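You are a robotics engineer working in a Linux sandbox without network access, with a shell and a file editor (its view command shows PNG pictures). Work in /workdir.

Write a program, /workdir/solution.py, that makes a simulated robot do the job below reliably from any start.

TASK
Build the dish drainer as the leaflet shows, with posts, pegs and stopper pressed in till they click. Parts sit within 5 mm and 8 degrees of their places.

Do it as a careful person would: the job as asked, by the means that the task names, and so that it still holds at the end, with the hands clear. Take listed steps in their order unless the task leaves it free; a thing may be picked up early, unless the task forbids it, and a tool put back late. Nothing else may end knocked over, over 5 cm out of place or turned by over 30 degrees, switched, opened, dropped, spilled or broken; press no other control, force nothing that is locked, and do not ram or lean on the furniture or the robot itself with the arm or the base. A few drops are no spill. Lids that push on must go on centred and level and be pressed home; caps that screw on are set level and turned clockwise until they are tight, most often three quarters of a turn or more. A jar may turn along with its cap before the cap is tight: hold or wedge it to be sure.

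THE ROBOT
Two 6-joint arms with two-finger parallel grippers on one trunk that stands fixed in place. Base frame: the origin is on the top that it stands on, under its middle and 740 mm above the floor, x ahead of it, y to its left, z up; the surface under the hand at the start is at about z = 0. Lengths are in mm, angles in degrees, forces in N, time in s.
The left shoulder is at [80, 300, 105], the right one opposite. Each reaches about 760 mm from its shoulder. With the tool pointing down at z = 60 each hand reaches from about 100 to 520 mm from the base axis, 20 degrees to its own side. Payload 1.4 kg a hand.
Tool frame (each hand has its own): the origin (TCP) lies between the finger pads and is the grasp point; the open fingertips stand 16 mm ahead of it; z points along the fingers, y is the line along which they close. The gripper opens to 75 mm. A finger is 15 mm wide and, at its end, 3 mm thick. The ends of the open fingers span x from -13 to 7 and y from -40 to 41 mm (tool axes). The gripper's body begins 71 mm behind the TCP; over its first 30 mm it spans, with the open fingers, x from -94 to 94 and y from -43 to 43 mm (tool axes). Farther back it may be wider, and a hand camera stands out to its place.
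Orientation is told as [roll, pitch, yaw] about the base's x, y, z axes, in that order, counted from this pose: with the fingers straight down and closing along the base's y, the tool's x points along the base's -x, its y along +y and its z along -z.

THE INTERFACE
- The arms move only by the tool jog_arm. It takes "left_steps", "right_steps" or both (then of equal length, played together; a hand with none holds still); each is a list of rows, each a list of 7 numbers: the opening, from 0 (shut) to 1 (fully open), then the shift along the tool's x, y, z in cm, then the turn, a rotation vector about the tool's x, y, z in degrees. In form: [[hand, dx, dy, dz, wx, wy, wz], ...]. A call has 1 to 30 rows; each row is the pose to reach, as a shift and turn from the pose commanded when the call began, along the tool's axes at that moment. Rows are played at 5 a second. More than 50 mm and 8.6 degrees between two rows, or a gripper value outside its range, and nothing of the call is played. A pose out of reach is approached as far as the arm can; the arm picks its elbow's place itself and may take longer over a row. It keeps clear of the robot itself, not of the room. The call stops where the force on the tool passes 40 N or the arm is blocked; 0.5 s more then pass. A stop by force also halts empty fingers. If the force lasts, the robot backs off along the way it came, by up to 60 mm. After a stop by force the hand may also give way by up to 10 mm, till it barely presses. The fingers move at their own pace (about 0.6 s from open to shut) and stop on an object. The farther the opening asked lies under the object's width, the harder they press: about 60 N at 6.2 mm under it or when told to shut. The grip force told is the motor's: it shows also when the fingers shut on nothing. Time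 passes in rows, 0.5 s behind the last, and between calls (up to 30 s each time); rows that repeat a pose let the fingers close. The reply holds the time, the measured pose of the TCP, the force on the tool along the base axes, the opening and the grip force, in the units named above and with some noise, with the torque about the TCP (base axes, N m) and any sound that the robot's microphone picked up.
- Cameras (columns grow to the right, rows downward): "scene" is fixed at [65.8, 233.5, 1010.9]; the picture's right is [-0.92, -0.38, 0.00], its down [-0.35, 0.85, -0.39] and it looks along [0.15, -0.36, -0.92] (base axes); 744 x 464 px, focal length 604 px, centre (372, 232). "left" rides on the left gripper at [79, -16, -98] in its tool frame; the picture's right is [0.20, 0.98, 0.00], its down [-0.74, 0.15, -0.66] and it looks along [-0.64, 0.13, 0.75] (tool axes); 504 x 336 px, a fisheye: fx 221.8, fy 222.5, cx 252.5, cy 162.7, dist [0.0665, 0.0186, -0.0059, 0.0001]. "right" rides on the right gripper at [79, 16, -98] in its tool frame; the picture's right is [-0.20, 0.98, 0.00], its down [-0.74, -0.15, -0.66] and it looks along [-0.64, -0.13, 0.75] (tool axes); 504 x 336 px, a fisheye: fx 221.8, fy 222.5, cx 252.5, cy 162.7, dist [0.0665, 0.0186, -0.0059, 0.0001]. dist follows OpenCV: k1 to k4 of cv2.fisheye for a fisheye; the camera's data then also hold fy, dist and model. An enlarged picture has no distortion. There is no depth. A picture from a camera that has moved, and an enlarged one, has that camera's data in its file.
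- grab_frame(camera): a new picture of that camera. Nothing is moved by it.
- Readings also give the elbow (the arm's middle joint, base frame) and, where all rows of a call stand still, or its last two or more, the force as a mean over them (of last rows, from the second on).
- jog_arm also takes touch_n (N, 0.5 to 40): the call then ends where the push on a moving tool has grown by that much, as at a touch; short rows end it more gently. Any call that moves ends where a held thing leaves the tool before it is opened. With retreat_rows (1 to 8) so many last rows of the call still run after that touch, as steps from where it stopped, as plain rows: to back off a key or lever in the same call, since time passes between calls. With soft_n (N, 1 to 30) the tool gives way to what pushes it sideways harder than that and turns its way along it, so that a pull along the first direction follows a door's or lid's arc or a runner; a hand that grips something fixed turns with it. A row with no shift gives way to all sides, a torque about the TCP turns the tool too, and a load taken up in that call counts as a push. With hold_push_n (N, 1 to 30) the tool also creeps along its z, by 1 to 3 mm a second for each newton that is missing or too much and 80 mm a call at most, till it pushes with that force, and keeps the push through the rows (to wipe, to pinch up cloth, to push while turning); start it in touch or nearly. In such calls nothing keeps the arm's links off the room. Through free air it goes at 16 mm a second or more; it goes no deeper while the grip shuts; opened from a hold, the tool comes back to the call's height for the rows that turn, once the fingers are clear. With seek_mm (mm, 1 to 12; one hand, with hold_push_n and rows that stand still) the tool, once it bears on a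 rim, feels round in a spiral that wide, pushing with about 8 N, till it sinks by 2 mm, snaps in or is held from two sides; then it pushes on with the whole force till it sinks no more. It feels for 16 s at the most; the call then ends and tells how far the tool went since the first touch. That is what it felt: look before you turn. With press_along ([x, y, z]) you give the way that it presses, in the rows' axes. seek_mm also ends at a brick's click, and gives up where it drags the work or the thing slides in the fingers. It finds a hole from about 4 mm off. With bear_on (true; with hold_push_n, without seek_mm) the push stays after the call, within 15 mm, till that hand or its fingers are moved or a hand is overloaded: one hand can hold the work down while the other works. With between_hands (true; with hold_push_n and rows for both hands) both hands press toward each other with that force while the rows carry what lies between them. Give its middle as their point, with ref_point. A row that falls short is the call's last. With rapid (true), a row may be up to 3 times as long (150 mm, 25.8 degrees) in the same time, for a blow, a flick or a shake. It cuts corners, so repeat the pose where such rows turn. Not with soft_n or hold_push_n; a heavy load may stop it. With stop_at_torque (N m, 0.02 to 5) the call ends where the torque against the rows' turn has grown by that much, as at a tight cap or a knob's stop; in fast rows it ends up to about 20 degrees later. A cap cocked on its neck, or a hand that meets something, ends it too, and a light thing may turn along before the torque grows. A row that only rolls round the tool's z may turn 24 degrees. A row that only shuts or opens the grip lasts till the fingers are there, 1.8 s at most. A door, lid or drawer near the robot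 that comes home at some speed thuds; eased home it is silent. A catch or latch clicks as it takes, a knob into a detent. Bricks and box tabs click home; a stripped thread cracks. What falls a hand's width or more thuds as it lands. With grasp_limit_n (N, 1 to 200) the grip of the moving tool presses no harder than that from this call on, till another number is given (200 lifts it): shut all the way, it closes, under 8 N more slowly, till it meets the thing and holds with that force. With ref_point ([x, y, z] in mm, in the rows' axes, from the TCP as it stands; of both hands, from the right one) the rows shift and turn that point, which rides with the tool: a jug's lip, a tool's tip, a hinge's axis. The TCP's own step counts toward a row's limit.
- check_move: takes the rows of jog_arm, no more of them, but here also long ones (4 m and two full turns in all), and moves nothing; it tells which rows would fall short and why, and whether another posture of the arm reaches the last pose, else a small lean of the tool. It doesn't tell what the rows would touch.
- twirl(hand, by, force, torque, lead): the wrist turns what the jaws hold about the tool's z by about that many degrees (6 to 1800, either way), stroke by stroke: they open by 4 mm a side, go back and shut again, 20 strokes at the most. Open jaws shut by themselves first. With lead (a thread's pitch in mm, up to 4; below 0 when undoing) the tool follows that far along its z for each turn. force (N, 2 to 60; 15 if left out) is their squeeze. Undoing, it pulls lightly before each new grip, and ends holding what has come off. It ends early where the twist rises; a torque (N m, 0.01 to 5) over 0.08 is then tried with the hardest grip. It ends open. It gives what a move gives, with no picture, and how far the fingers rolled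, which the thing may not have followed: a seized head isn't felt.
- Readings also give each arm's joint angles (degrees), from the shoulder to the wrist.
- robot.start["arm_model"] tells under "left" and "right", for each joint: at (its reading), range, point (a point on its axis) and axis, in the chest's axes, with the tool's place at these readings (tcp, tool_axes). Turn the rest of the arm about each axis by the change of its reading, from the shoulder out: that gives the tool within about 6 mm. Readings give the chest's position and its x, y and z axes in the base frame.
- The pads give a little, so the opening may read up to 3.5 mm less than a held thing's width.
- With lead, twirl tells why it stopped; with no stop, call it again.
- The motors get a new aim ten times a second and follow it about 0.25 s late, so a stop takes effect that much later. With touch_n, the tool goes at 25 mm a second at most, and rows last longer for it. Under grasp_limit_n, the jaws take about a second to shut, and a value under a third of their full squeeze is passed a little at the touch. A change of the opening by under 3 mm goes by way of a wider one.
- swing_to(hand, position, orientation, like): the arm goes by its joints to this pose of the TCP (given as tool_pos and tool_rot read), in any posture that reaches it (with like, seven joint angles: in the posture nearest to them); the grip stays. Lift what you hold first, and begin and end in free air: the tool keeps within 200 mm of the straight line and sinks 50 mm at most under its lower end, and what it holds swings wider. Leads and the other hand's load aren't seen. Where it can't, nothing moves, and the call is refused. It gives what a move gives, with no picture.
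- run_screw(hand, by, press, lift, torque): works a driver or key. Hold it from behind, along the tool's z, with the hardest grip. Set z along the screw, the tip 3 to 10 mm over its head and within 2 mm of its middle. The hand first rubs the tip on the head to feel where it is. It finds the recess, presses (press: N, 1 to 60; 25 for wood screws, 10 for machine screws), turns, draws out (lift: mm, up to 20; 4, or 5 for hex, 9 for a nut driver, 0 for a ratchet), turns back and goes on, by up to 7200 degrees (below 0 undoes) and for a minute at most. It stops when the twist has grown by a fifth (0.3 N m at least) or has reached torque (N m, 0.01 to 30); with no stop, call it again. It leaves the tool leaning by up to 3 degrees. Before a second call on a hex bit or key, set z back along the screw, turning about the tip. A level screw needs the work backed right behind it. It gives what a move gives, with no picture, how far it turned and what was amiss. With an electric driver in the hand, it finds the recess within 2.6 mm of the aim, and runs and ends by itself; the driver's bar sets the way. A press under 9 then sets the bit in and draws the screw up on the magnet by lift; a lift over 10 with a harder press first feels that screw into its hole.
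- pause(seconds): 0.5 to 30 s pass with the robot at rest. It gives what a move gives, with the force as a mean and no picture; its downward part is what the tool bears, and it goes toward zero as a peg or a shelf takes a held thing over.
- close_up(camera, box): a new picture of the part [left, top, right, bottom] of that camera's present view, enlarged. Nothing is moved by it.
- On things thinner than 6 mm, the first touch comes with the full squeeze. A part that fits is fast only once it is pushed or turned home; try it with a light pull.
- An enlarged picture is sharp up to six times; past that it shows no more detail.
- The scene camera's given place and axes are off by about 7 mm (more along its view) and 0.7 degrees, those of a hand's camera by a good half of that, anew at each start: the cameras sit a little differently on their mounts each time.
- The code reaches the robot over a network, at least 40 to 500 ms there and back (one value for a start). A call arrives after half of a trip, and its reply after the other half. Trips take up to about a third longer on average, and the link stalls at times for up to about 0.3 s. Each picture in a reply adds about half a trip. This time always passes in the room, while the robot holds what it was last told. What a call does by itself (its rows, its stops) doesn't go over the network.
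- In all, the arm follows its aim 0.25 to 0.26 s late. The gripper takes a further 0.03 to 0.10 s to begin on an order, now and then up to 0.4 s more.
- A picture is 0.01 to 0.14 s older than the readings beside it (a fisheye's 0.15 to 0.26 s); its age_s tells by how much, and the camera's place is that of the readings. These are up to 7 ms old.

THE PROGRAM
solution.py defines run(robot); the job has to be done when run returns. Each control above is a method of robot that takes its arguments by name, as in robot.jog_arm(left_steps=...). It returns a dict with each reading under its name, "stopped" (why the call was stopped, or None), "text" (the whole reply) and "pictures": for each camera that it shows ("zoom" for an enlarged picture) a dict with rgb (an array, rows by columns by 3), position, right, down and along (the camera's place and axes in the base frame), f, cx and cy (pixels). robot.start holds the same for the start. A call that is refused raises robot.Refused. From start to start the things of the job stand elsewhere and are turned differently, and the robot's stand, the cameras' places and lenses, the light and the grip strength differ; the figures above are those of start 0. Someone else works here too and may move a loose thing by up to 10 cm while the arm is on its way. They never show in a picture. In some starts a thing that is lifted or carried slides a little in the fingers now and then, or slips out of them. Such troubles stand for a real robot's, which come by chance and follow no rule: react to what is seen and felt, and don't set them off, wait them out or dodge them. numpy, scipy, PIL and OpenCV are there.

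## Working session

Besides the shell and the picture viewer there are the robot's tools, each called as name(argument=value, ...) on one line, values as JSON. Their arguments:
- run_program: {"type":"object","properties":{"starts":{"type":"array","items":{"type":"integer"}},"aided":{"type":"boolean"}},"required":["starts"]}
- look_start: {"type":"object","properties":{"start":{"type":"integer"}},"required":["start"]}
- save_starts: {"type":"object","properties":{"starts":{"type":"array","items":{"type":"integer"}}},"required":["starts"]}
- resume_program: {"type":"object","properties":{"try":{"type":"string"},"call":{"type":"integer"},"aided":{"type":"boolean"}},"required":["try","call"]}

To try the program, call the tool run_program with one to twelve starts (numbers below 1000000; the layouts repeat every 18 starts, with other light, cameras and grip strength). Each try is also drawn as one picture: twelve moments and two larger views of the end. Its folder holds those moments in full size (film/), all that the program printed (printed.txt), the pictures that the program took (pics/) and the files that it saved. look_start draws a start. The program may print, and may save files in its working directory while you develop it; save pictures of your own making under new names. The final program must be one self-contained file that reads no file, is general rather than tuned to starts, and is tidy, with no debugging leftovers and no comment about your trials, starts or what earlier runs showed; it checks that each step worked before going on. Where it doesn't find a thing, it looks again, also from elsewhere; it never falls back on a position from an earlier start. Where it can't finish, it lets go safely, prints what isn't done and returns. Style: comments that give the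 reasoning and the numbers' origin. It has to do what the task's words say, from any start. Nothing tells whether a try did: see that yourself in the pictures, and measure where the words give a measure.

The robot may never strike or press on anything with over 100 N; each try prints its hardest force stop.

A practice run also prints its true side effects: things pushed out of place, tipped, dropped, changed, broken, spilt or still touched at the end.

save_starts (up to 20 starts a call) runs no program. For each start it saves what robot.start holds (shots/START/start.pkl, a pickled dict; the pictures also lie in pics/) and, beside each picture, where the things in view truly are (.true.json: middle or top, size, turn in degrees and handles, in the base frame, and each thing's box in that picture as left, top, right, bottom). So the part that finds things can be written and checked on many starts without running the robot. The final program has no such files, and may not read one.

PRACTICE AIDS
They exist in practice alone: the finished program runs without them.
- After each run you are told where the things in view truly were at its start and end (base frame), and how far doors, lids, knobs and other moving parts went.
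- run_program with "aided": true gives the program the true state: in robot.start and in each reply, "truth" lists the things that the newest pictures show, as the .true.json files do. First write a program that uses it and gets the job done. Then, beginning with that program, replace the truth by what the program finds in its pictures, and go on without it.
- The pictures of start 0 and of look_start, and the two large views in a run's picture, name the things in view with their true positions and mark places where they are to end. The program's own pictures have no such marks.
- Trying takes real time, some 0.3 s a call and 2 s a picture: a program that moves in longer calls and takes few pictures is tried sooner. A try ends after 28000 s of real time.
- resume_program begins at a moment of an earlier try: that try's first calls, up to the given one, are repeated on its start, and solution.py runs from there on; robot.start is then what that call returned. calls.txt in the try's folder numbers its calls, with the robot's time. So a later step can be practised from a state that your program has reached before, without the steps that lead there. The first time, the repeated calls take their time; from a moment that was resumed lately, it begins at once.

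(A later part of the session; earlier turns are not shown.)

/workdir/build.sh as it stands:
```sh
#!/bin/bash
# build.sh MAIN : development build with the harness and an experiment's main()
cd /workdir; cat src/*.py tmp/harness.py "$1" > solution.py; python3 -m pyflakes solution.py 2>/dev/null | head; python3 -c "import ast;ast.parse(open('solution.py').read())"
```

```bash
cd /workdir && ./build.sh tmp/m3.py && cat tmp/m3.py && cat tmp/harness.py && wc -c src/*.py && cat tmp/lg.sh
```

```text
def main(robot):
    whole_job(robot)


# ---- development harness (not in the final program)
import pickle, sys, types, os, time, io
np.set_printoptions(precision=2, suppress=True, linewidth=220)
_mod = types.ModuleType('sol'); sys.modules['sol'] = _mod
for _k, _v in list(globals().items()):
    if isinstance(_v, type) and _v.__module__ == __name__: _v.__module__ = 'sol'; setattr(_mod, _k, _v)
LOG = []; N = dict(calls=0, shots=0, t0=time.time(), f=None)
def log(*a):
    if N['f'] is None: N['f'] = open('log.txt', 'w')
    print('[%d %.0f]' % (N['calls'], time.time() - N['t0']), *a, file=N['f'], flush=True)
class P(pickle.Pickler):
    def persistent_id(self, o):
        if isinstance(o, Spy): return 'robot'
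        if isinstance(o, Shape):
            for k, v in SHAPES.items():
                if v is o: return k
class U(pickle.Unpickler):
    robot = None
    def persistent_load(self, k): return U.robot if k == 'robot' else SHAPES[k]
def dump(o, path):
    with open(path, 'wb') as f: P(f).dump(o)
def undump(path): return U(open(path, 'rb')).load()
class Spy:
    def __init__(s, robot): s.r = robot; s.start = robot.start; s.Refused = robot.Refused; s.rec = []
    def __getattr__(s, k):
        f = getattr(s.r, k)
        def g(**a):
            if time.time() - N['t0'] > LIMIT: raise RuntimeError('harness time limit')
            N['calls'] += 1; t = time.time(); r = f(**a)
            s.rec.append((N['calls'], k, a, {x: y for x, y in r.items() if x != 'pictures'}, time.time() - t))
            if k == 'jog_arm' and (len(a) > 1 or r['stopped']): log('  text', {x: y for x, y in a.items() if 'steps' not in x}, '|', brief(r['text']))
            return r
        return g
def brief(text):
    return ' / '.join(l for l in text.split('\n') if not l.startswith(('left_', 'right_', 'chest', 't:', 'left joints', 'right joints')))[:600]
def keep(job, shot, pic):
    N['shots'] += 1; shot.no = N['calls']; os.makedirs('st', exist_ok=True)
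    b = job.world.belief; full = b.P; b.P = full.astype(np.float32)
    small = {**pic, 'rgb': cv2.imencode('.jpg', np.asarray(pic['rgb']), [1, 98, cv2.IMWRITE_JPEG_SAMPLING_FACTOR, cv2.IMWRITE_JPEG_SAMPLING_FACTOR_444])[1]}
    if KEEP: dump((job.world, shot.name, small, shot.view.gain, shot.aim), 'st/shot%04d.pkl' % N['calls'])
    b.P = full
def show(job, shot):
    if KEEP: cv2.imwrite('st/fit%04d.jpg' % shot.no, draw(job.world, shot, 2)[..., ::-1], [1, 70])
def mark(job, name):
    os.makedirs('st', exist_ok=True); log('MARK', name); dump(job, 'st/job%04d.pkl' % N['calls'])
def overlay(view,body,T,others=(),blocked=None,s=2,img=None,col=None):
    X,tan,kind=edge_points(view,body,T,others,blocked)
    if img is None: img=cv2.resize(view.rgb,None,fx=s,fy=s,interpolation=cv2.INTER_CUBIC)
    if len(X)==0: return img
    uv,n=edge_pixels(view,T,X,tan); off,p=find_edges(view,uv,n,kind,2)
    for a,o,pp in zip(uv,off,p):
        c=col or ((0,255,0) if abs(o)<0.9 and pp>0.03 else (255,0,0))
        cv2.circle(img,tuple(np.round(((a+0.5)*s-0.5)*16).astype(int)),12,c,-1,cv2.LINE_AA,4)
    return img
def draw(world,shot,s=1):
    im=cv2.resize(np.ascontiguousarray(shot.view.rgb),None,fx=s,fy=s,interpolation=cv2.INTER_CUBIC); back=inv(shot.pose())
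    for t in world.known():
        T=back@t.pose()
        if T[2,3]>10: overlay(shot.view,Body(t.shape),T,world.hiding(shot,T,extent(t.shape),[t]),shot.blocked,s,im)
    for j in world.jars:
        cv2.polylines(im,[(shot.pixels(ring(28,j[2],at=j[:2]))*s).astype(np.int32)],True,(255,255,0))
    if world.wall: cv2.polylines(im,[(shot.pixels(np.linspace(2*world.wall[0]-world.wall[1],1.5*world.wall[1]-.5*world.wall[0],20))*s).astype(np.int32)],False,(255,255,0))
    return im
KEEP = True; LIMIT = 3300
whole_job = run
def run(robot):
    spy = Spy(robot); U.robot = spy
    try: main(spy)
    except Exception:
        import traceback; log(traceback.format_exc()); print(traceback.format_exc()[-600:])
    finally: pickle.dump(spy.rec, open('rec.pkl', 'wb'))
  2441 src/a_base.py
 19654 src/b_vision.py
  9363 src/c_parts.py
  4961 src/d_arm.py
 17349 src/e_world.py
 13014 src/f_find.py
 23983 src/g_plan.py
  8831 src/h_hand.py
 12014 src/i_look.py
 19057 src/j_job.py
130667 total
#!/bin/bash
# lg.sh RUN FROM TO [all]
f=$(ls -d /workdir/runs/$1* | head -1)/log.txt
awk -v a=${2:-0} -v b=${3:-99999} '{n=substr($1,2)+0; if($1 !~ /^\[/ || (n>=a && n<=b)) print}' $f | if [ -z "$4" ]; then grep -v -e '   lag' -e '  try' -e '  route [0-9]' -e 'text {' -e '  see'; elif [ "$4" = see ]; then grep -v -e '   lag' -e '  try' -e '  route [0-9]'; else cat; fi | cut -c1-230
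```

```bash
cd /workdir && cat src/j_job.py
```

```text
# ---------------------------------------------------------------- setting a part in

class Insertion:
    """Brings the part that a hand holds over its seat, aims by eye, and lowers it."""

    def __init__(self, job, hand, seat):
        self.job, self.hand, self.seat = job, hand, seat
        self.arm, self.part, self.tray = hand.arm, hand.arm.held, job.world.tray
        self.kind, self.depth = self.part.kind, DEPTH[self.part.kind]
        self.helper = None  # the other hand, once its camera watches too

    def at(self, height):
        """The tool's pose with the part that high above its seat."""
        return raised(self.tray.pose() @ self.seat, height) @ inv(self.part.relative())

    def misses(self):
        """Where each of the part's feet or holes is, seen from its place."""
        return apply(inv(self.tray.pose() @ self.seat) @ self.part.pose(), TIPS[self.kind]) - TIPS[self.kind]

    def height(self):
        return self.misses()[:, 2].max()

    def doubt(self):
        """By how many mm the sideways misses are unsure."""
        belief, tray, part = self.job.world.belief, self.tray, self.part
        _, J = belief.slope(lambda x: inv(tray.pose(x)) @ part.pose(x), np.union1d(tray.own, part.unknowns()), belief.x)
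        return max(math.sqrt(np.trace(moved_to(J @ belief.P @ J.T, pose(-tip))[:2, :2])) for tip in TIPS[self.kind])

    def watched(self):
        """The points for a second camera: a part's foot, or a rail's ends, the one far from its own camera first."""
        tips = apply(self.part.pose(), TIPS[self.kind])
        if self.kind not in RAILS:
            return [tips.mean(0)]
        return sorted(tips, key=lambda tip: -np.linalg.norm(tip - self.arm.camera.pose()[:3, 3]))

    def hover(self):
        hand = self.hand
        hand.grasp = hand.grasp.moved(inv(self.part.relative()))
        costs, turns = rate_putting(self.job.world, self.arm, self.part, self.seat, [hand.grasp], ease=3.0)
        log(' put cost', costs)  # dbg
        if not np.isfinite(costs[0]):
            raise Trouble('no room to set in the ' + self.kind)
        self.seat = self.seat @ turns[0]
        self.job.draw_near(hand, lambda: self.at(self.depth + HOVER), self.tray)

    def measure(self, shot, load=True, close=False):
        """Measures the tray and, with `load`, the held part."""
        job, tray = self.job, self.tray
        pins = [post for post in job.world.all('post') if post.home and self.kind in RAILS]
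        own = shot.arm is self.arm
        fit = job.observe(shot, tray, None if close else STRAYED, pins, 0.4 if own else 0.5)
        if own and fit.denies():
            tray.lose()
            raise Trouble('the tray has been moved')
        if load:
            job.observe(shot, self.part, in_hand(SLID, self.part) if own else None, least=0.4 if own else 0.55)
        show(job, shot)  # dbg

    def measure_above(self):
        """A rail's ends stick out from under the hand, so the scene camera's close-ups can show them."""
        scene = self.job.look('scene')
        for point in self.watched():
            if scene.shows(point + ring(14, 0, 8)).mean() > 0.6:
                self.measure(self.job.zoom(scene, point, 60), close=True)
        log(' above', np.round(self.misses(), 1).tolist(), round(self.doubt(), 2))  # dbg

    def measure_aside(self):
        """One camera is unsure along its line of sight; the other hand's looks across that line."""
        job, other, point = self.job, self.job.other(self.hand), self.watched()[0]
        if self.helper:
            shot = job.look(other.name)
        else:
            own = self.arm.camera.pose()[:3, 3]
            shot = job.view(point, 280.0, [other], own) or job.view(point, 420.0, [other], own)
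        if shot:
            self.helper = other
            job.correct(shot)
            if self.kind in RAILS:
                self.measure(shot)
            self.measure(job.zoom(shot, point, 55), close=True)
        log(' aside', np.round(self.misses(), 1).tolist(), round(self.doubt(), 2), bool(shot))  # dbg

    def aim(self):
        """Comes down to 4 mm over the rim, again and again till the camera finds it well within the catch."""
        for turn in range(4):
            self.hand.approach(self.at(self.depth + HOVER), self.at(self.depth + 4))
            log(' aim ', np.round(self.misses(), 1).tolist())  # dbg
            # So near the dark hole, the part's own outline is misleading.
            self.measure(self.job.look(self.hand.name), load=False)
            log(' tips', np.round(self.misses(), 1).tolist(), round(self.doubt(), 2))  # dbg
            if np.linalg.norm(self.misses()[:, :2], axis=1).max() < (0.6 + 0.1 * turn) * CATCH[self.kind]:
                break

    def press(self, feel):
        """Pushes a plug, a hoop or a cup in; tells whether it is home."""
        hand, clicks, plugged = self.hand, self.hand.clicks, self.kind in PLUGGED

        def home():
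            return hand.clicks > clicks if plugged else self.height() < 4

        def on_rim():
            return not home() and self.height() > 9

        hand.push(5, 11)  # lightly at first: a hard push on the rim bends the wrist aside and drags the tray
        log(' pushed', np.round(self.misses(), 1).tolist(), hand.force(), home())  # dbg
        if feel and on_rim() and self.kind != 'cup':  # a cup would twist in the fingers
            hand.push(8, 10, seek_mm=5)
            log(' sought', np.round(self.misses(), 1).tolist(), hand.force(), home())  # dbg
        for force in (20, 28, 30) if plugged else (8, 12):
            if not home() and not on_rim():
                hand.push(force, 5)
        return home()

    def thread(self):
        """Lowers a rail onto its two pins; tells whether both went in.

        An end that rests on its pin makes too little force to be felt, so the cameras check.
        """
        self.hand.sink(self.misses()[:, 2].mean() - (self.depth - 12))
        self.arm.set_slack([0.3, 0.3, 0.3, 1.2, 1.2, 1.0])
        self.measure(self.job.look(self.hand.name))
        self.measure_above()
        if self.helper:
            self.measure(self.job.look(self.helper.name))
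        misses = self.misses()
        log(' half', np.round(misses, 1).tolist(), self.hand.force())  # dbg
        self.arm.set_slack(Arm.SLACK)
        entered = misses[:, 2].max() < self.depth - 6 and np.abs(misses[:, :2]).max() < 5
        if entered and misses[:, 2].min() > EARLY[self.kind] + 1:
            self.hand.sink(misses[:, 2].min() - EARLY[self.kind])
        return entered

    def release(self):
        job, hand, part = self.job, self.hand, self.part
        back = hand.grasp.moved(inv(part.relative())).back
        hand.let_go()
        part.put(self.tray, self.seat, CLICKED if self.kind in PLUGGED else IN_HOLE[self.kind])
        part.home = True
        if self.kind not in RAILS:
            hand.anchor()
        hand.line(self.arm.pose() @ pose((0, 0, -back)), rest=0 if self.kind in PLUGGED else 4)
        self.tray.loosen(NUDGED)
        if self.kind not in PLUGGED:  # a click is proof enough
            shot = job.look(hand.name)
            job.observe(shot, self.tray, STRAYED, least=0.4)
            job.verify(shot, part)
            show(job, shot)  # dbg

    def run(self):
        hand, part = self.hand, self.part
        self.hover()
        for attempt in range(4):
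            self.tray.loosen(NUDGED)
            part.loosen(in_hand(0.3 * GRIPPED, part))
            self.measure(self.job.look(hand.name))
            log(' tips', np.round(self.misses(), 1).tolist(), round(self.doubt(), 2))  # dbg
            if self.kind in RAILS:
                self.measure_above()
            if attempt or self.doubt() > 0.6 * CATCH[self.kind]:
                self.measure_aside()
            shift, turn = gap(hand.grasp.G, inv(part.relative()))
            if shift > 8 or turn > 6:  # it has slid, so the hand needs another posture
                self.hover()
                self.measure(self.job.look(hand.name), load=False)
            self.aim()
            home = self.thread() if self.kind in RAILS else self.press(feel=attempt > 0)
            log(' in', np.round(self.misses(), 1).tolist(), hand.force(), home)  # dbg
            if home:
                return self.release()
            hand.anchor()
            hand.line(raised(self.arm.pose(), self.depth + HOVER - min(self.misses()[:, 2].min(), self.depth - 6)))
        raise Trouble('the %s does not go in' % self.kind)


# ---------------------------------------------------------------- the job

class Job(Lookout):
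    def loaded(self):
        return next((hand for hand in self.hands.values() if hand.arm.held), None)

    def verify(self, shot, part):
        if self.observe(shot, part, least=0.4).denies():
            part.lose()
            raise Trouble('the %s is not in its seat' % part.kind)

    def sight(self, hand, part):
        """Measures a part that stands in front of the hand, and what it stands in."""
        shot, board = self.look(hand.name), part.parent
        if isinstance(board, Arm):
            self.correct(shot)
            part.loosen(spread(2.5, 1.0))  # the two arms' errors don't cancel
            self.observe(shot, part, spread(7, 4))
            show(self, shot)  # dbg
            return
        if board:
            board.loosen(NUDGED)
            if self.observe_loose(shot, board, 0.4).denies():
                board.lose()
                raise Trouble('the %s has been moved' % board.kind)
            fit = self.observe(shot, part)
        else:
            self.correct(shot, but=part)
            part.loosen(level(NUDGED, part.pose()))
            fit = self.observe_loose(shot, part)
        self.review(shot, [part, board], 300)
        show(self, shot)  # dbg
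        if not fit.shows():
            part.lose()
        if self.missing():
            raise Trouble('not where it was: ' + ', '.join(t.kind for t in self.missing()))

    def take(self, plan):
        """Picks a part up, or takes it over from the other hand."""
        part, grasp, arm, back = plan.part, plan.grasp, plan.arm, plan.back
        hand, giver = self.hands[arm.name], self.loaded()
        log('PLAN', part.kind, arm.name, round(plan.cost, 1), grasp.G[:3, 3], grasp.G[:3, 2], part.pose()[:3, 3], part.pose()[:3, 2], 'HANDOVER' if giver else '')  # dbg

        def at(short=0.0):
            return part.pose() @ plan.spin @ grasp.G @ pose((0, 0, -short))

        if giver:
            self.go(giver, plan.giving)
            shot = self.look(giver.name)
            self.correct(shot)
            self.observe(shot, part, in_hand(SLID, part), least=0.4)
            show(self, shot)  # dbg
        hand.grip = grasp.opening
        self.draw_near(hand, lambda: at(back), part)
        for _ in range(3):
            self.sight(hand, part)
            log(' pre', twist(arm.pose(), at(back)) * [1, 1, 1, 57, 57, 57])  # dbg
            shift, turn = gap(arm.pose(), at(back))
            if shift < 7 and turn < 3:
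                break
            hand.line(at(back))
        for turn in range(3):
            hand.approach(at(back - 2), at())
            off = twist(arm.pose(), at())
            log(' at', off * [1, 1, 1, 57, 57, 57], hand.force())  # dbg
            if np.abs(off[:3] / [2.5, 1.6, 2.0]).max() < 1 + 0.3 * turn:
                break
        lift = lift_of(part)
        hand.fingers(0.0)
        off = twist(arm.pose(), at())
        log(' shut', arm.opening, off * [1, 1, 1, 57, 57, 57], hand.force())  # dbg
        if not max(grasp.width - 5, 0.6) < arm.opening < grasp.width + 3:  # the pads give by up to 3.5 mm
            hand.fingers(max(grasp.opening, min(arm.opening + 8, 75)))
            hand.line(at(back), rest=0)
            if not giver:
                part.lose()
            raise Trouble('the fingers missed the ' + part.kind)
        # The pads centre and square what they grip; only a hoop can swing round its tube.
        held = nudged(np.eye(4), off * [1, 0, 1, part.kind == 'hoop', 1, 0]) @ inv(grasp.G)
        part.put(arm, held, moved_to(GRIPPED + 0.15 * SLID * bool(giver or part.astray), inv(held)))
        arm.held, hand.grasp = part, grasp
        if giver:
            giver.let_go()
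            giver.line(giver.arm.pose() @ pose((0, 0, -giver.grasp.back - 20)), rest=0)
        else:
            hand.line(raised(arm.pose(), lift), rest=0)

    def choose(self, kind, seat, tried):
        """A plan for one of the parts of that kind: a stray one first, else the first of a row."""
        world = self.world
        parts = [p for p in world.all(kind) if p.known and not p.home]
        loose = [p for p in parts if p.parent in (None, world.tray)]
        if world.occupant(world.tray, seat):  # it has to come out and be pressed in properly
            parts = loose = [world.occupant(world.tray, seat)]
        rows = [([p], 0, 0.0) for p in parts if p not in loose]
        for group, handovers, ease in [(loose, 0, 0.0), (loose, 2, 0.0), *rows, (parts, 2, 0.0), (parts, 2, 3.0), (parts, 2, 7.0)]:
            plans = [plan_picking(world, p, seat, handovers, ease, tried) for p in group]
            if any(plans):
                plan = min(filter(None, plans), key=lambda option: option.cost)
                tried.append((plan.arm, plan.grasp))
                return plan
        raise Trouble('no way to take the ' + kind)

    def regrasp(self, seat, tried):
        """Stands the held part on the table or passes it from hand to hand, till it is held so that it can be set in."""
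        stood = False
        for _ in range(4):
            hand = self.loaded()
            arm, part = hand.arm, hand.arm.held
            held = hand.grasp.moved(inv(part.relative()))
            if np.isfinite(rate_putting(self.world, arm, part, seat, [held], ease=3.0)[0][0]):
                return
            if not stood and self.set_down(standing=True):
                stood, plan = True, self.choose(part.kind, seat, tried)
            else:
                plan = plan_handover(self.world, arm, held, seat)
            if plan is None:
                raise Trouble('no way to hand over the ' + part.kind)
            self.take(plan)

    def set_down(self, standing):
        """Leaves the held part on an empty piece of the table; tells whether there was a way to."""
        hand = self.loaded()
        arm, part = hand.arm, hand.arm.held
        if standing and part.kind not in STEADY or plan_unloading(self.world, arm, standing) is None:
            return False
        shot = self.look(hand.name)
        self.observe(shot, part, in_hand(SLID, part), least=0.4)
        T = plan_unloading(self.world, arm, standing)
        if T is None:
            return False
        log('SET DOWN', standing, T[:3, 3], T[:3, 2])  # dbg
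        self.go(hand, angles(arm.base, raised(T, 50)))
        self.correct(self.look(hand.name))
        hand.approach(raised(T, 25), T)
        there, back = part.pose(), hand.grasp.moved(inv(part.relative())).back
        hand.let_go()
        if standing:
            part.put(None, flat(*there[:2, 3], yaw_of(there)), 4 * NUDGED)
        else:
            part.lose()
        hand.line(arm.pose() @ pose((0, 0, -back)), rest=0)
        return True

    def unload(self):
        if self.loaded() and not (self.set_down(standing=True) or self.set_down(standing=False)):
            raise Trouble('no room to put down the ' + self.loaded().arm.held.kind)

    def mount(self, kind, seat):
        """Gets a part of that kind into that seat, and starts over from what it sees whenever a step fails."""
        tried, failures = [], 0  # failures counts those with the part in the hand
        for attempt in range(7):
            try:
                if attempt:
                    for hand in self.hands.values():
                        hand.withdraw()
                if failures >= 2:
                    self.unload()
                shot = self.look('scene')
                self.review(shot)
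                show(self, shot)  # dbg
                if self.missing():
                    for hand in self.hands.values():
                        hand.rise(190)
                    self.look_round(self.overview())
                if self.loaded() and self.loaded().arm.held.kind != kind:
                    self.unload()
                    continue
                if self.world.done(seat) or not self.world.tray.known:
                    return
                if not self.loaded():
                    self.take(self.choose(kind, seat, tried))
                self.regrasp(seat, tried)
                return Insertion(self, self.loaded(), seat).run()
            except Trouble as why:
                print('%s: %s' % (kind, why))
                log('TROUBLE', why); mark(self, 'trouble')  # dbg
                failures = failures + 1 if self.loaded() else 0

    def inspect(self):
        """Looks from above whether the parts that sit loosely are still in their seats."""
        world = self.world
        shot = self.view(apply(world.tray.pose(), (0, 0, 50)), 340.0)
        if shot and self.observe_loose(shot, world.tray).shows():
            for part in world.standing_in(world.tray):
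                if part.kind not in PLUGGED and self.observe(shot, part, least=0.4).denies():
                    part.lose()
            show(self, shot)  # dbg

    def open_seats(self):
        return [(kind, seat) for kind, seat in SEATS if not self.world.done(seat)]

    def build(self):
        """The leaflet's steps in their order; then once more for what the inspection finds amiss."""
        carriers = {'long rail': ['post'], 'short rail': ['post', 'long rail']}
        for _ in range(2):
            for thing in self.world.things:
                thing.given_up &= thing is self.world.leaflet
            for kind, seat in self.open_seats():
                if self.world.tray.given_up:
                    raise Trouble('there is no tray')
                if not any(other in carriers.get(kind, []) for other, _ in self.open_seats()):
                    self.mount(kind, seat)
                    mark(self, 'done %d %s' % ([s is seat or gap(s, seat)[0] < 1 for _, s in SEATS].index(True), kind))  # dbg
            if self.world.tray.known:
                self.inspect()
            if not self.open_seats():
                break

    def finish(self):
        """Leaves the hands empty, drawn in and well above the work."""
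        if self.loaded():
            self.loaded().withdraw()
            self.unload()
        for hand in self.hands.values():
            hand.rise(190)
        for hand in self.hands.values():
            self.park(hand, 10 * hand.arm.side)


def run(robot):
    job = Job(robot)
    for step in (job.survey, job.build, job.finish):
        try:
            step()
        except Trouble as why:
            print('Stopped:', why)
    undone = [kind for kind, _ in job.open_seats()]
    print('Not mounted: ' + ', '.join(undone) if undone else 'The dish drainer is built.')
```

```bash
cd /workdir; (nohup bash -c 'for i in $(seq 1 400); do echo "$(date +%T) $(free -m | sed -n 2p) $(uptime)"; sleep 20; done' > /tmp/mem.log 2>&1 &) ; sleep 1; cat /tmp/mem.log
```

```text
19:51:22 Mem:            3984         249        3821          13          76        3735  19:51:22 up  5:38,  0 users,  load average: 0.00, 0.12, 0.16
```

run_program(starts=[18,19,20,22,41,24])

```text
start 18: the program ran to its end; ended at 856 s after 373 calls; force stops 0; side effects: none; picture: runs/023_start18/film.png
truly, at the start (base frame, mm): drip tray middle [406.0, -110.0, 11.0], turned -93.0 degrees; plate hoop middle [303.0, -387.0, 47.0], turned 8.0 degrees; plate hoop middle [339.0, -382.0, 47.0], turned 8.0 degrees; plate hoop middle [375.0, -377.0, 47.0], turned 8.0 degrees; plate hoop middle [410.0, -372.0, 47.0], turned 8.0 degrees; plate hoop middle [446.0, -367.0, 47.0], turned 8.0 degrees; plate hoop middle [482.0, -362.0, 47.0], turned 8.0 degrees; cutlery cup middle [122.0, -25.0, 40.0], turned -28.0 degrees; cutlery cup middle [116.0, -112.0, 40.0], turned -62.0 degrees; long rail middle [231.0, -123.0, 7.0], turned -90.0 degrees; short rail middle [414.0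, 89.0, 7.0], turned -6.0 degrees; long rail middle [267.0, -110.0, 7.0], turned -90.0 degrees; short rail middle [396.0, 134.0, 7.0], turned 0.0 degrees; corner post middle [230.0, 187.0, 50.0], turned 94.0 degrees; corner post middle [274.0, 190.0, 50.0], turned 94.0 degrees; corner post middle [318.0, 193.0, 50.0], turned 94.0 degrees
truly, at the end (base frame, mm): drip tray middle [421.0, -105.0, 11.0], turned -92.0 degrees; plate hoop middle [421.0, -122.0, 47.0], turned 88.0 degrees; plate hoop middle [421.0, -95.0, 47.0], turned 88.0 degrees; plate hoop middle [422.0, -68.0, 47.0], turned 88.0 degrees; plate hoop middle [423.0, -41.0, 47.0], turned 88.0 degrees; plate hoop middle [424.0, -14.0, 47.0], turned 89.0 degrees; plate hoop middle [424.0, 13.0, 47.0], turned 89.0 degrees; cutlery cup middle [451.0, -210.0, 45.0], turned -91.0 degrees; cutlery cup middle [384.0, -207.0, 45.0], turned -91.0 degrees; long rail middle [504.0, -106.0, 68.0], turned -92.0 degrees; short rail middle [425.0, 38.0, 82.0], turned -1.0 degrees; long rail middle [338.0, -102.0, 68.0], turned -92.0 degrees; short rail middle [417.0, -247.0, 82.0], turned -1.0 degrees; corner post middle [500.0, -250.0, 50.0], turned 29.0 degrees; corner post middle [334.0, -245.0, 50.0], turned 28.0 degrees; corner post middle [508.0, 36.0, 50.0], turned 72.0 degrees
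The dish drainer is built.

start 19: the program ran to its end; ended at 1215 s after 569 calls; force stops 0; side effects: dr post2 on the floor; picture: runs/023_start19/film.png
truly, at the start (base frame, mm): drip tray middle [419.0, -106.0, 11.0], turned -90.0 degrees; plate hoop middle [270.0, -339.0, 47.0], turned -2.0 degrees; plate hoop middle [306.0, -340.0, 47.0], turned -2.0 degrees; plate hoop middle [342.0, -341.0, 47.0], turned -2.0 degrees; plate hoop middle [378.0, -343.0, 47.0], turned -2.0 degrees; plate hoop middle [414.0, -344.0, 47.0], turned -2.0 degrees; plate hoop middle [450.0, -346.0, 47.0], turned -2.0 degrees; cutlery cup middle [147.0, -405.0, 40.0], turned 76.0 degrees; cutlery cup middle [575.0, -408.0, 40.0], turned 144.0 degrees; long rail middle [205.0, -93.0, 7.0], turned -95.0 degrees; short rail middle [396.0, 87.0, 7.0], turned 0.0 degrees; long rail middle [109.0, -84.0, 7.0], turned 85.0 degrees; short rail middle [338.0, 142.0, 7.0], turned 2.0 degrees; corner post middle [278.0, 190.0, 50.0], turned 90.0 degrees; corner post middle [322.0, 190.0, 50.0], turned 90.0 degrees; corner post middle [366.0, 190.0, 50.0], turned 90.0 degrees
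truly, at the end (base frame, mm): drip tray middle [433.0, -103.0, 11.0], turned -88.0 degrees; plate hoop middle [433.0, -121.0, 47.0], turned 91.0 degrees; plate hoop middle [432.0, -93.0, 47.0], turned 91.0 degrees; plate hoop middle [432.0, -67.0, 47.0], turned 92.0 degrees; plate hoop middle [431.0, -39.0, 47.0], turned 92.0 degrees; plate hoop middle [430.0, -13.0, 47.0], turned 92.0 degrees; plate hoop middle [429.0, 14.0, 47.0], turned 92.0 degrees; cutlery cup middle [469.0, -206.0, 45.0], turned -89.0 degrees; cutlery cup middle [401.0, -208.0, 45.0], turned -89.0 degrees; long rail middle [205.0, -93.0, 7.0], turned -95.0 degrees; short rail middle [396.0, 87.0, 7.0], turned 0.0 degrees; long rail middle [109.0, -84.0, 7.0], turned 85.0 degrees; short rail middle [338.0, 140.0, 7.0], turned 3.0 degrees; corner post middle [520.0, -244.0, 50.0], turned 17.0 degrees; corner post middle [354.0, -249.0, 50.0], turned 31.0 degrees; corner post middle [511.0, 42.0, 50.0], turned 77.0 degrees
stopper: no free way for the left arm
stopper: no free way for the right arm
stopper: no free way for the left arm
stopper: no free way for the right arm
stopper: no free way for the left arm
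stopper: no free way for the right arm
stopper: no free way for the left arm
post: the post slipped out of the fingers
post: not found: post
post: no way to take the post
post: no way to take the post
post: no way to take the post
post: no way to take the post
post: no way to take the post
post: no way to take the post
post: no way to take the post
stopper: not found: post
stopper: stopped in row 4 (left hand): the held thing left the tool; the commanded pose is now the measured one
post: no way to take the post
post: no way to take the post
post: no way to take the post
post: no way to take the post
post: no way to take the post
post: no way to take the post
post: no way to take the post
Not mounted: post, long rail, long rail, short rail, short rail

start 20: the program ran to its end; ended at 1330 s after 739 calls; force stops 0; side effects: none; picture: runs/023_start20/film.png
truly, at the start (base frame, mm): drip tray middle [411.0, -210.0, 11.0], turned -90.0 degrees; plate hoop middle [346.0, -503.0, 47.0], turned 3.0 degrees; plate hoop middle [382.0, -501.0, 47.0], turned 3.0 degrees; plate hoop middle [418.0, -500.0, 47.0], turned 3.0 degrees; plate hoop middle [454.0, -498.0, 47.0], turned 3.0 degrees; plate hoop middle [490.0, -496.0, 47.0], turned 3.0 degrees; plate hoop middle [526.0, -495.0, 47.0], turned 3.0 degrees; cutlery cup middle [248.0, -504.0, 40.0], turned -86.0 degrees; cutlery cup middle [142.0, -475.0, 40.0], turned -129.0 degrees; long rail middle [189.0, -218.0, 7.0], turned -95.0 degrees; short rail middle [308.0, -9.0, 7.0], turned -175.0 degrees; long rail middle [256.0, -258.0, 7.0], turned -84.0 degrees; short rail middle [408.0, 54.0, 7.0], turned -8.0 degrees; corner post middle [296.0, 122.0, 50.0], turned 87.0 degrees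; corner post middle [340.0, 120.0, 50.0], turned 87.0 degrees; corner post middle [384.0, 118.0, 50.0], turned 87.0 degrees
truly, at the end (base frame, mm): drip tray middle [438.0, -205.0, 11.0], turned -87.0 degrees; plate hoop middle [346.0, -503.0, 47.0], turned 3.0 degrees; plate hoop middle [382.0, -501.0, 47.0], turned 3.0 degrees; plate hoop middle [418.0, -500.0, 47.0], turned 3.0 degrees; plate hoop middle [454.0, -498.0, 47.0], turned 3.0 degrees; plate hoop middle [490.0, -496.0, 47.0], turned 3.0 degrees; plate hoop middle [526.0, -495.0, 47.0], turned 3.0 degrees; cutlery cup middle [248.0, -504.0, 40.0], turned -86.0 degrees; cutlery cup middle [142.0, -475.0, 40.0], turned -129.0 degrees; long rail middle [355.0, -208.0, 68.0], turned -87.0 degrees; short rail middle [308.0, -9.0, 7.0], turned -175.0 degrees; long rail middle [256.0, -258.0, 7.0], turned -84.0 degrees; short rail middle [408.0, 54.0, 7.0], turned -8.0 degrees; corner post middle [528.0, -343.0, 50.0], turned 18.0 degrees; corner post middle [362.0, -352.0, 50.0], turned 3.0 degrees; corner post middle [513.0, -58.0, 50.0], turned 92.0 degrees
up: no way to take the cup
cup: no way to take the cup
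cup: no way to take the cup
cup: no way to take the cup
cup: no way to take the cup
cup: no way to take the cup
cup: no way to take the cup
long rail: no way to take the long rail
long rail: no way to take the long rail
long rail: no way to take the long rail
long rail: no way to take the long rail
long rail: no way to take the long rail
long rail: no way to take the long rail
long rail: no way to take the long rail
hoop: no way to take the hoop
hoop: no way to take the hoop
hoop: no way to take the hoop
hoop: no way to take the hoop
hoop: no way to take the hoop
hoop: no way to take the hoop
hoop: no way to take the hoop
hoop: no way to take the hoop
hoop: no way to take the hoop
hoop: no way to take the hoop
hoop: no way to take the hoop
hoop: no way to take the hoop
hoop: no way to take the hoop
hoop: no way to take the hoop
hoop: no way to take the hoop
hoop: no way to take the hoop
hoop: no way to take the hoop
hoop: no way to take the hoop
hoop: no way to take the hoop
hoop: no way to take the hoop
hoop: no way to take the hoop
hoop: no way to take the hoop
hoop: no way to take the hoop
hoop: no way to take the hoop
hoop: no way to take the hoop
hoop: no way to take the hoop
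hoop: no way to take the hoop
hoop: no way to take the hoop
hoop: no way to take the hoop
hoop: no way to take the hoop
hoop: no way to take the hoop
hoop: no way to take the hoop
hoop: no way to take the hoop
hoop: no way to take the hoop
hoop: no way to take the hoop
hoop: no way to take the hoop
hoop: no way to take the hoop
hoop: no way to take the hoop
hoop: no way to take the hoop
hoop: no way to take the hoop
hoop: no way to take the hoop
hoop: no way to take the hoop
cup: no way to take the cup
cup: no way to take the cup
cup: no way to take the cup
cup: no way to take the cup
cup: no way to take the cup
cup: no way to take the cup
cup: no way to take the cup
cup: no way to take the cup
cup: no way to take the cup
cup: no way to take the cup
cup: no way to take the cup
cup: no way to take the cup
cup: no way to take the cup
cup: no way to take the cup
long rail: no way to take the long rail
long rail: no way to take the long rail
long rail: no way to take the long rail
long rail: no way to take the long rail
long rail: no way to take the long rail
long rail: no way to take the long rail
long rail: no way to take the long rail
Not mounted: hoop, hoop, hoop, hoop, hoop, hoop, cup, cup, long rail, short rail, short rail

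start 22: the program ran to its end; ended at 775 s after 370 calls; force stops 0; side effects: none; picture: runs/023_start22/film.png
truly, at the start (base frame, mm): drip tray middle [363.0, -371.0, 11.0], turned -92.0 degrees; plate hoop middle [258.0, -665.0, 47.0], turned 19.0 degrees; plate hoop middle [292.0, -654.0, 47.0], turned 19.0 degrees; plate hoop middle [326.0, -642.0, 47.0], turned 19.0 degrees; plate hoop middle [361.0, -631.0, 47.0], turned 19.0 degrees; plate hoop middle [395.0, -619.0, 47.0], turned 19.0 degrees; plate hoop middle [429.0, -608.0, 47.0], turned 19.0 degrees; cutlery cup middle [30.0, -464.0, 40.0], turned 57.0 degrees; cutlery cup middle [88.0, -595.0, 40.0], turned 120.0 degrees; long rail middle [153.0, -241.0, 7.0], turned 97.0 degrees; short rail middle [350.0, -175.0, 7.0], turned -2.0 degrees; long rail middle [213.0, -341.0, 7.0], turned -93.0 degrees; short rail middle [427.0, -119.0, 7.0], turned 1.0 degrees; corner post middle [284.0, -28.0, 50.0], turned 90.0 degrees; corner post middle [328.0, -27.0, 50.0], turned 90.0 degrees; corner post middle [372.0, -27.0, 50.0], turned 90.0 degrees
truly, at the end (base frame, mm): drip tray middle [364.0, -370.0, 11.0], turned -92.0 degrees; plate hoop middle [363.0, -387.0, 47.0], turned 87.0 degrees; plate hoop middle [364.0, -360.0, 47.0], turned 88.0 degrees; plate hoop middle [366.0, -333.0, 47.0], turned 88.0 degrees; plate hoop middle [366.0, -306.0, 47.0], turned 88.0 degrees; plate hoop middle [368.0, -279.0, 47.0], turned 87.0 degrees; plate hoop middle [369.0, -252.0, 47.0], turned 88.0 degrees; cutlery cup middle [325.0, -472.0, 45.0], turned 87.0 degrees; cutlery cup middle [393.0, -475.0, 45.0], turned 88.0 degrees; long rail middle [281.0, -367.0, 68.0], turned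 88.0 degrees; short rail middle [370.0, -227.0, 82.0], turned -2.0 degrees; long rail middle [446.0, -373.0, 68.0], turned 88.0 degrees; short rail middle [358.0, -513.0, 82.0], turned -2.0 degrees; corner post middle [275.0, -509.0, 50.0], turned 12.0 degrees; corner post middle [452.0, -231.0, 50.0], turned 12.0 degrees; corner post middle [287.0, -224.0, 50.0], turned 58.0 degrees
The dish drainer is built.

start 41: the program ran to its end; ended at 800 s after 377 calls; force stops 0; side effects: none; picture: runs/023_start41/film.png
truly, at the start (base frame, mm): drip tray middle [363.0, -258.0, 11.0], turned -87.0 degrees; plate hoop middle [223.0, -551.0, 47.0], turned 4.0 degrees; plate hoop middle [259.0, -548.0, 47.0], turned 4.0 degrees; plate hoop middle [295.0, -545.0, 47.0], turned 4.0 degrees; plate hoop middle [331.0, -542.0, 47.0], turned 4.0 degrees; plate hoop middle [367.0, -540.0, 47.0], turned 4.0 degrees; plate hoop middle [403.0, -537.0, 47.0], turned 4.0 degrees; cutlery cup middle [109.0, -419.0, 40.0], turned 40.0 degrees; cutlery cup middle [109.0, -523.0, 40.0], turned -21.0 degrees; long rail middle [151.0, -157.0, 7.0], turned 85.0 degrees; short rail middle [336.0, -54.0, 7.0], turned 2.0 degrees; long rail middle [210.0, -245.0, 7.0], turned -86.0 degrees; short rail middle [346.0, -16.0, 7.0], turned 0.0 degrees; corner post middle [298.0, 33.0, 50.0], turned 89.0 degrees; corner post middle [342.0, 33.0, 50.0], turned 89.0 degrees; corner post middle [386.0, 32.0, 50.0], turned 89.0 degrees
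truly, at the end (base frame, mm): drip tray middle [364.0, -258.0, 11.0], turned -87.0 degrees; plate hoop middle [365.0, -275.0, 47.0], turned 94.0 degrees; plate hoop middle [364.0, -249.0, 47.0], turned 93.0 degrees; plate hoop middle [363.0, -221.0, 47.0], turned 93.0 degrees; plate hoop middle [360.0, -194.0, 47.0], turned 94.0 degrees; plate hoop middle [359.0, -167.0, 47.0], turned 94.0 degrees; plate hoop middle [358.0, -140.0, 47.0], turned 94.0 degrees; cutlery cup middle [335.0, -363.0, 45.0], turned -87.0 degrees; cutlery cup middle [404.0, -359.0, 45.0], turned 93.0 degrees; long rail middle [282.0, -262.0, 68.0], turned 93.0 degrees; short rail middle [372.0, -401.0, 82.0], turned 3.0 degrees; long rail middle [448.0, -253.0, 68.0], turned 93.0 degrees; short rail middle [355.0, -115.0, 82.0], turned 3.0 degrees; corner post middle [455.0, -396.0, 50.0], turned 65.0 degrees; corner post middle [290.0, -406.0, 50.0], turned 48.0 degrees; corner post middle [439.0, -110.0, 50.0], turned 94.0 degrees
The dish drainer is built.

start 24: the program ran to its end; ended at 1203 s after 557 calls; force stops 1, the hardest at 75 N; side effects: none; picture: runs/023_start24/film.png
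truly, at the start (base frame, mm): drip tray middle [401.0, -317.0, 11.0], turned -88.0 degrees; plate hoop middle [313.0, -579.0, 47.0], turned -14.0 degrees; plate hoop middle [348.0, -587.0, 47.0], turned -14.0 degrees; plate hoop middle [383.0, -596.0, 47.0], turned -14.0 degrees; plate hoop middle [418.0, -604.0, 47.0], turned -14.0 degrees; plate hoop middle [453.0, -613.0, 47.0], turned -14.0 degrees; plate hoop middle [488.0, -621.0, 47.0], turned -14.0 degrees; cutlery cup middle [161.0, -370.0, 40.0], turned -81.0 degrees; cutlery cup middle [196.0, -590.0, 40.0], turned 85.0 degrees; long rail middle [219.0, -327.0, 7.0], turned -90.0 degrees; short rail middle [384.0, -119.0, 7.0], turned 5.0 degrees; long rail middle [257.0, -328.0, 7.0], turned -92.0 degrees; short rail middle [325.0, -64.0, 7.0], turned -1.0 degrees; corner post middle [210.0, -4.0, 50.0], turned 98.0 degrees; corner post middle [253.0, 3.0, 50.0], turned 98.0 degrees; corner post middle [297.0, 9.0, 50.0], turned 98.0 degrees
truly, at the end (base frame, mm): drip tray middle [408.0, -317.0, 11.0], turned -91.0 degrees; plate hoop middle [410.0, -199.0, 47.0], turned 89.0 degrees; plate hoop middle [410.0, -226.0, 47.0], turned 89.0 degrees; plate hoop middle [409.0, -253.0, 47.0], turned 89.0 degrees; plate hoop middle [409.0, -280.0, 47.0], turned 89.0 degrees; plate hoop middle [408.0, -310.0, 47.0], turned 89.0 degrees; plate hoop middle [407.0, -334.0, 47.0], turned 90.0 degrees; cutlery cup middle [372.0, -420.0, 45.0], turned -91.0 degrees; cutlery cup middle [440.0, -421.0, 45.0], turned 89.0 degrees; long rail middle [232.0, -292.0, 9.0], turned -87.0 degrees; short rail middle [403.0, -119.0, 7.0], turned 7.0 degrees; long rail middle [325.0, -316.0, 68.0], turned 89.0 degrees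; short rail middle [325.0, -64.0, 7.0], turned -1.0 degrees; corner post middle [489.0, -461.0, 50.0], turned 60.0 degrees; corner post middle [323.0, -459.0, 50.0], turned 45.0 degrees; corner post middle [493.0, -175.0, 50.0], turned 90.0 degrees
long rail: something holds the right arm back
long rail: not where it was: long rail
long rail: something holds the right arm back
long rail: something holds the right arm back
long rail: not where it was: long rail
long rail: stopped in row 6 (right hand): the force on the tool passed its limit at 75 N (the readings are from after the stop); the commanded pose is now the measured one
long rail: no room to set in the long rail
long rail: the fingers missed the long rail
long rail: no way to take the long rail
long rail: no way to take the long rail
long rail: no way to take the long rail
long rail: no way to take the long rail
long rail: no way to take the long rail
long rail: no way to take the long rail
Not mounted: long rail, short rail, short rail
```

```bash
cd /workdir; awk 'NR%12==1' /tmp/mem.log | cut -c1-150; pkill -f mem.log; for s in 18 19 20 22 41 24; do tail -1 runs/023_start$s/log.txt | cut -c1-100; done; du -sh runs; df -h /workdir | tail -1
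```

```text
19:51:22 Mem:            3984         249        3821          13          76        3735  19:51:22 up  5:38,  0 users,  load average: 0.00, 0.12, 0.1
19:55:22 Mem:            3984         883        2973          13         356        3101  19:55:22 up  5:42,  0 users,  load average: 1.59, 0.97, 0.4
19:59:23 Mem:            3984         870        2891          13         453        3114  19:59:23 up  5:46,  0 users,  load average: 0.81, 0.93, 0.5
20:03:23 Mem:            3984         918        2825          13         472        3066  20:03:23 up  5:50,  0 users,  load average: 0.97, 0.88, 0.6
20:07:23 Mem:            3984         943        2785          13         487        3040  20:07:23 up  5:54,  0 users,  load average: 0.81, 0.81, 0.6
20:11:23 Mem:            3984         952        2728          13         538        3032  20:11:23 up  5:58,  0 users,  load average: 1.37, 0.84, 0.6
20:15:23 Mem:            3984         920        2685          13         614        3064  20:15:23 up  6:02,  0 users,  load average: 1.10, 1.10, 0.8
20:19:24 Mem:            3984         688        3033          13         499        3296  20:19:24 up  6:06,  0 users,  load average: 0.63, 0.94, 0.8
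20:23:24 Mem:            3984         557        3164          13         498        3426  20:23:24 up  6:10,  0 users,  load average: 0.42, 0.71, 0.7
20:27:24 Mem:            3984         372        3148          13         700        3612  20:27:24 up  6:14,  0 users,  load average: 0.14, 0.41, 0.6
20:31:24 Mem:            3984         360        3646          13         204        3624  20:31:24 up  6:18,  0 users,  load average: 0.01, 0.19, 0.4
20:35:24 Mem:            3984         310        3747          13         101        3674  20:35:24 up  6:22,  0 users,  load average: 0.00, 0.08, 0.3
20:39:24 Mem:            3984         309        3752          13          94        3675  20:39:24 up  6:26,  0 users,  load average: 0.00, 0.03, 0.2
20:43:25 Mem:            3984         308        3755          13          91        3676  20:43:25 up  6:30,  0 users,  load average: 0.00, 0.00, 0.2
20:47:25 Mem:            3984         308        3754          13          91        3675  20:47:25 up  6:34,  0 users,  load average: 0.00, 0.00, 0.1
20:51:25 Mem:            3984         305        3760          13          86        3679  20:51:25 up  6:38,  0 users,  load average: 0.00, 0.00, 0.1
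20:55:25 Mem:            3984         305        3760          13          85        3678  20:55:25 up  6:42,  0 users,  load average: 0.00, 0.00, 0.0
[372 1410]   route 1 0.0 40.0 [40. 40.]
[568 1778]   route 1 0.0 40.0 [40. 40.]
[738 1972]   route 1 0.0 40.0 [40. 40.]
[369 1316]   route 1 0.0 40.0 [40. 40.]
[376 1349]   route 1 0.0 40.0 [40. 40.]
[556 1840]   route 1 0.0 40.0 [40. 40.]
2.3G	runs
/dev/vda        252G  3.9G   78G   5% /
```

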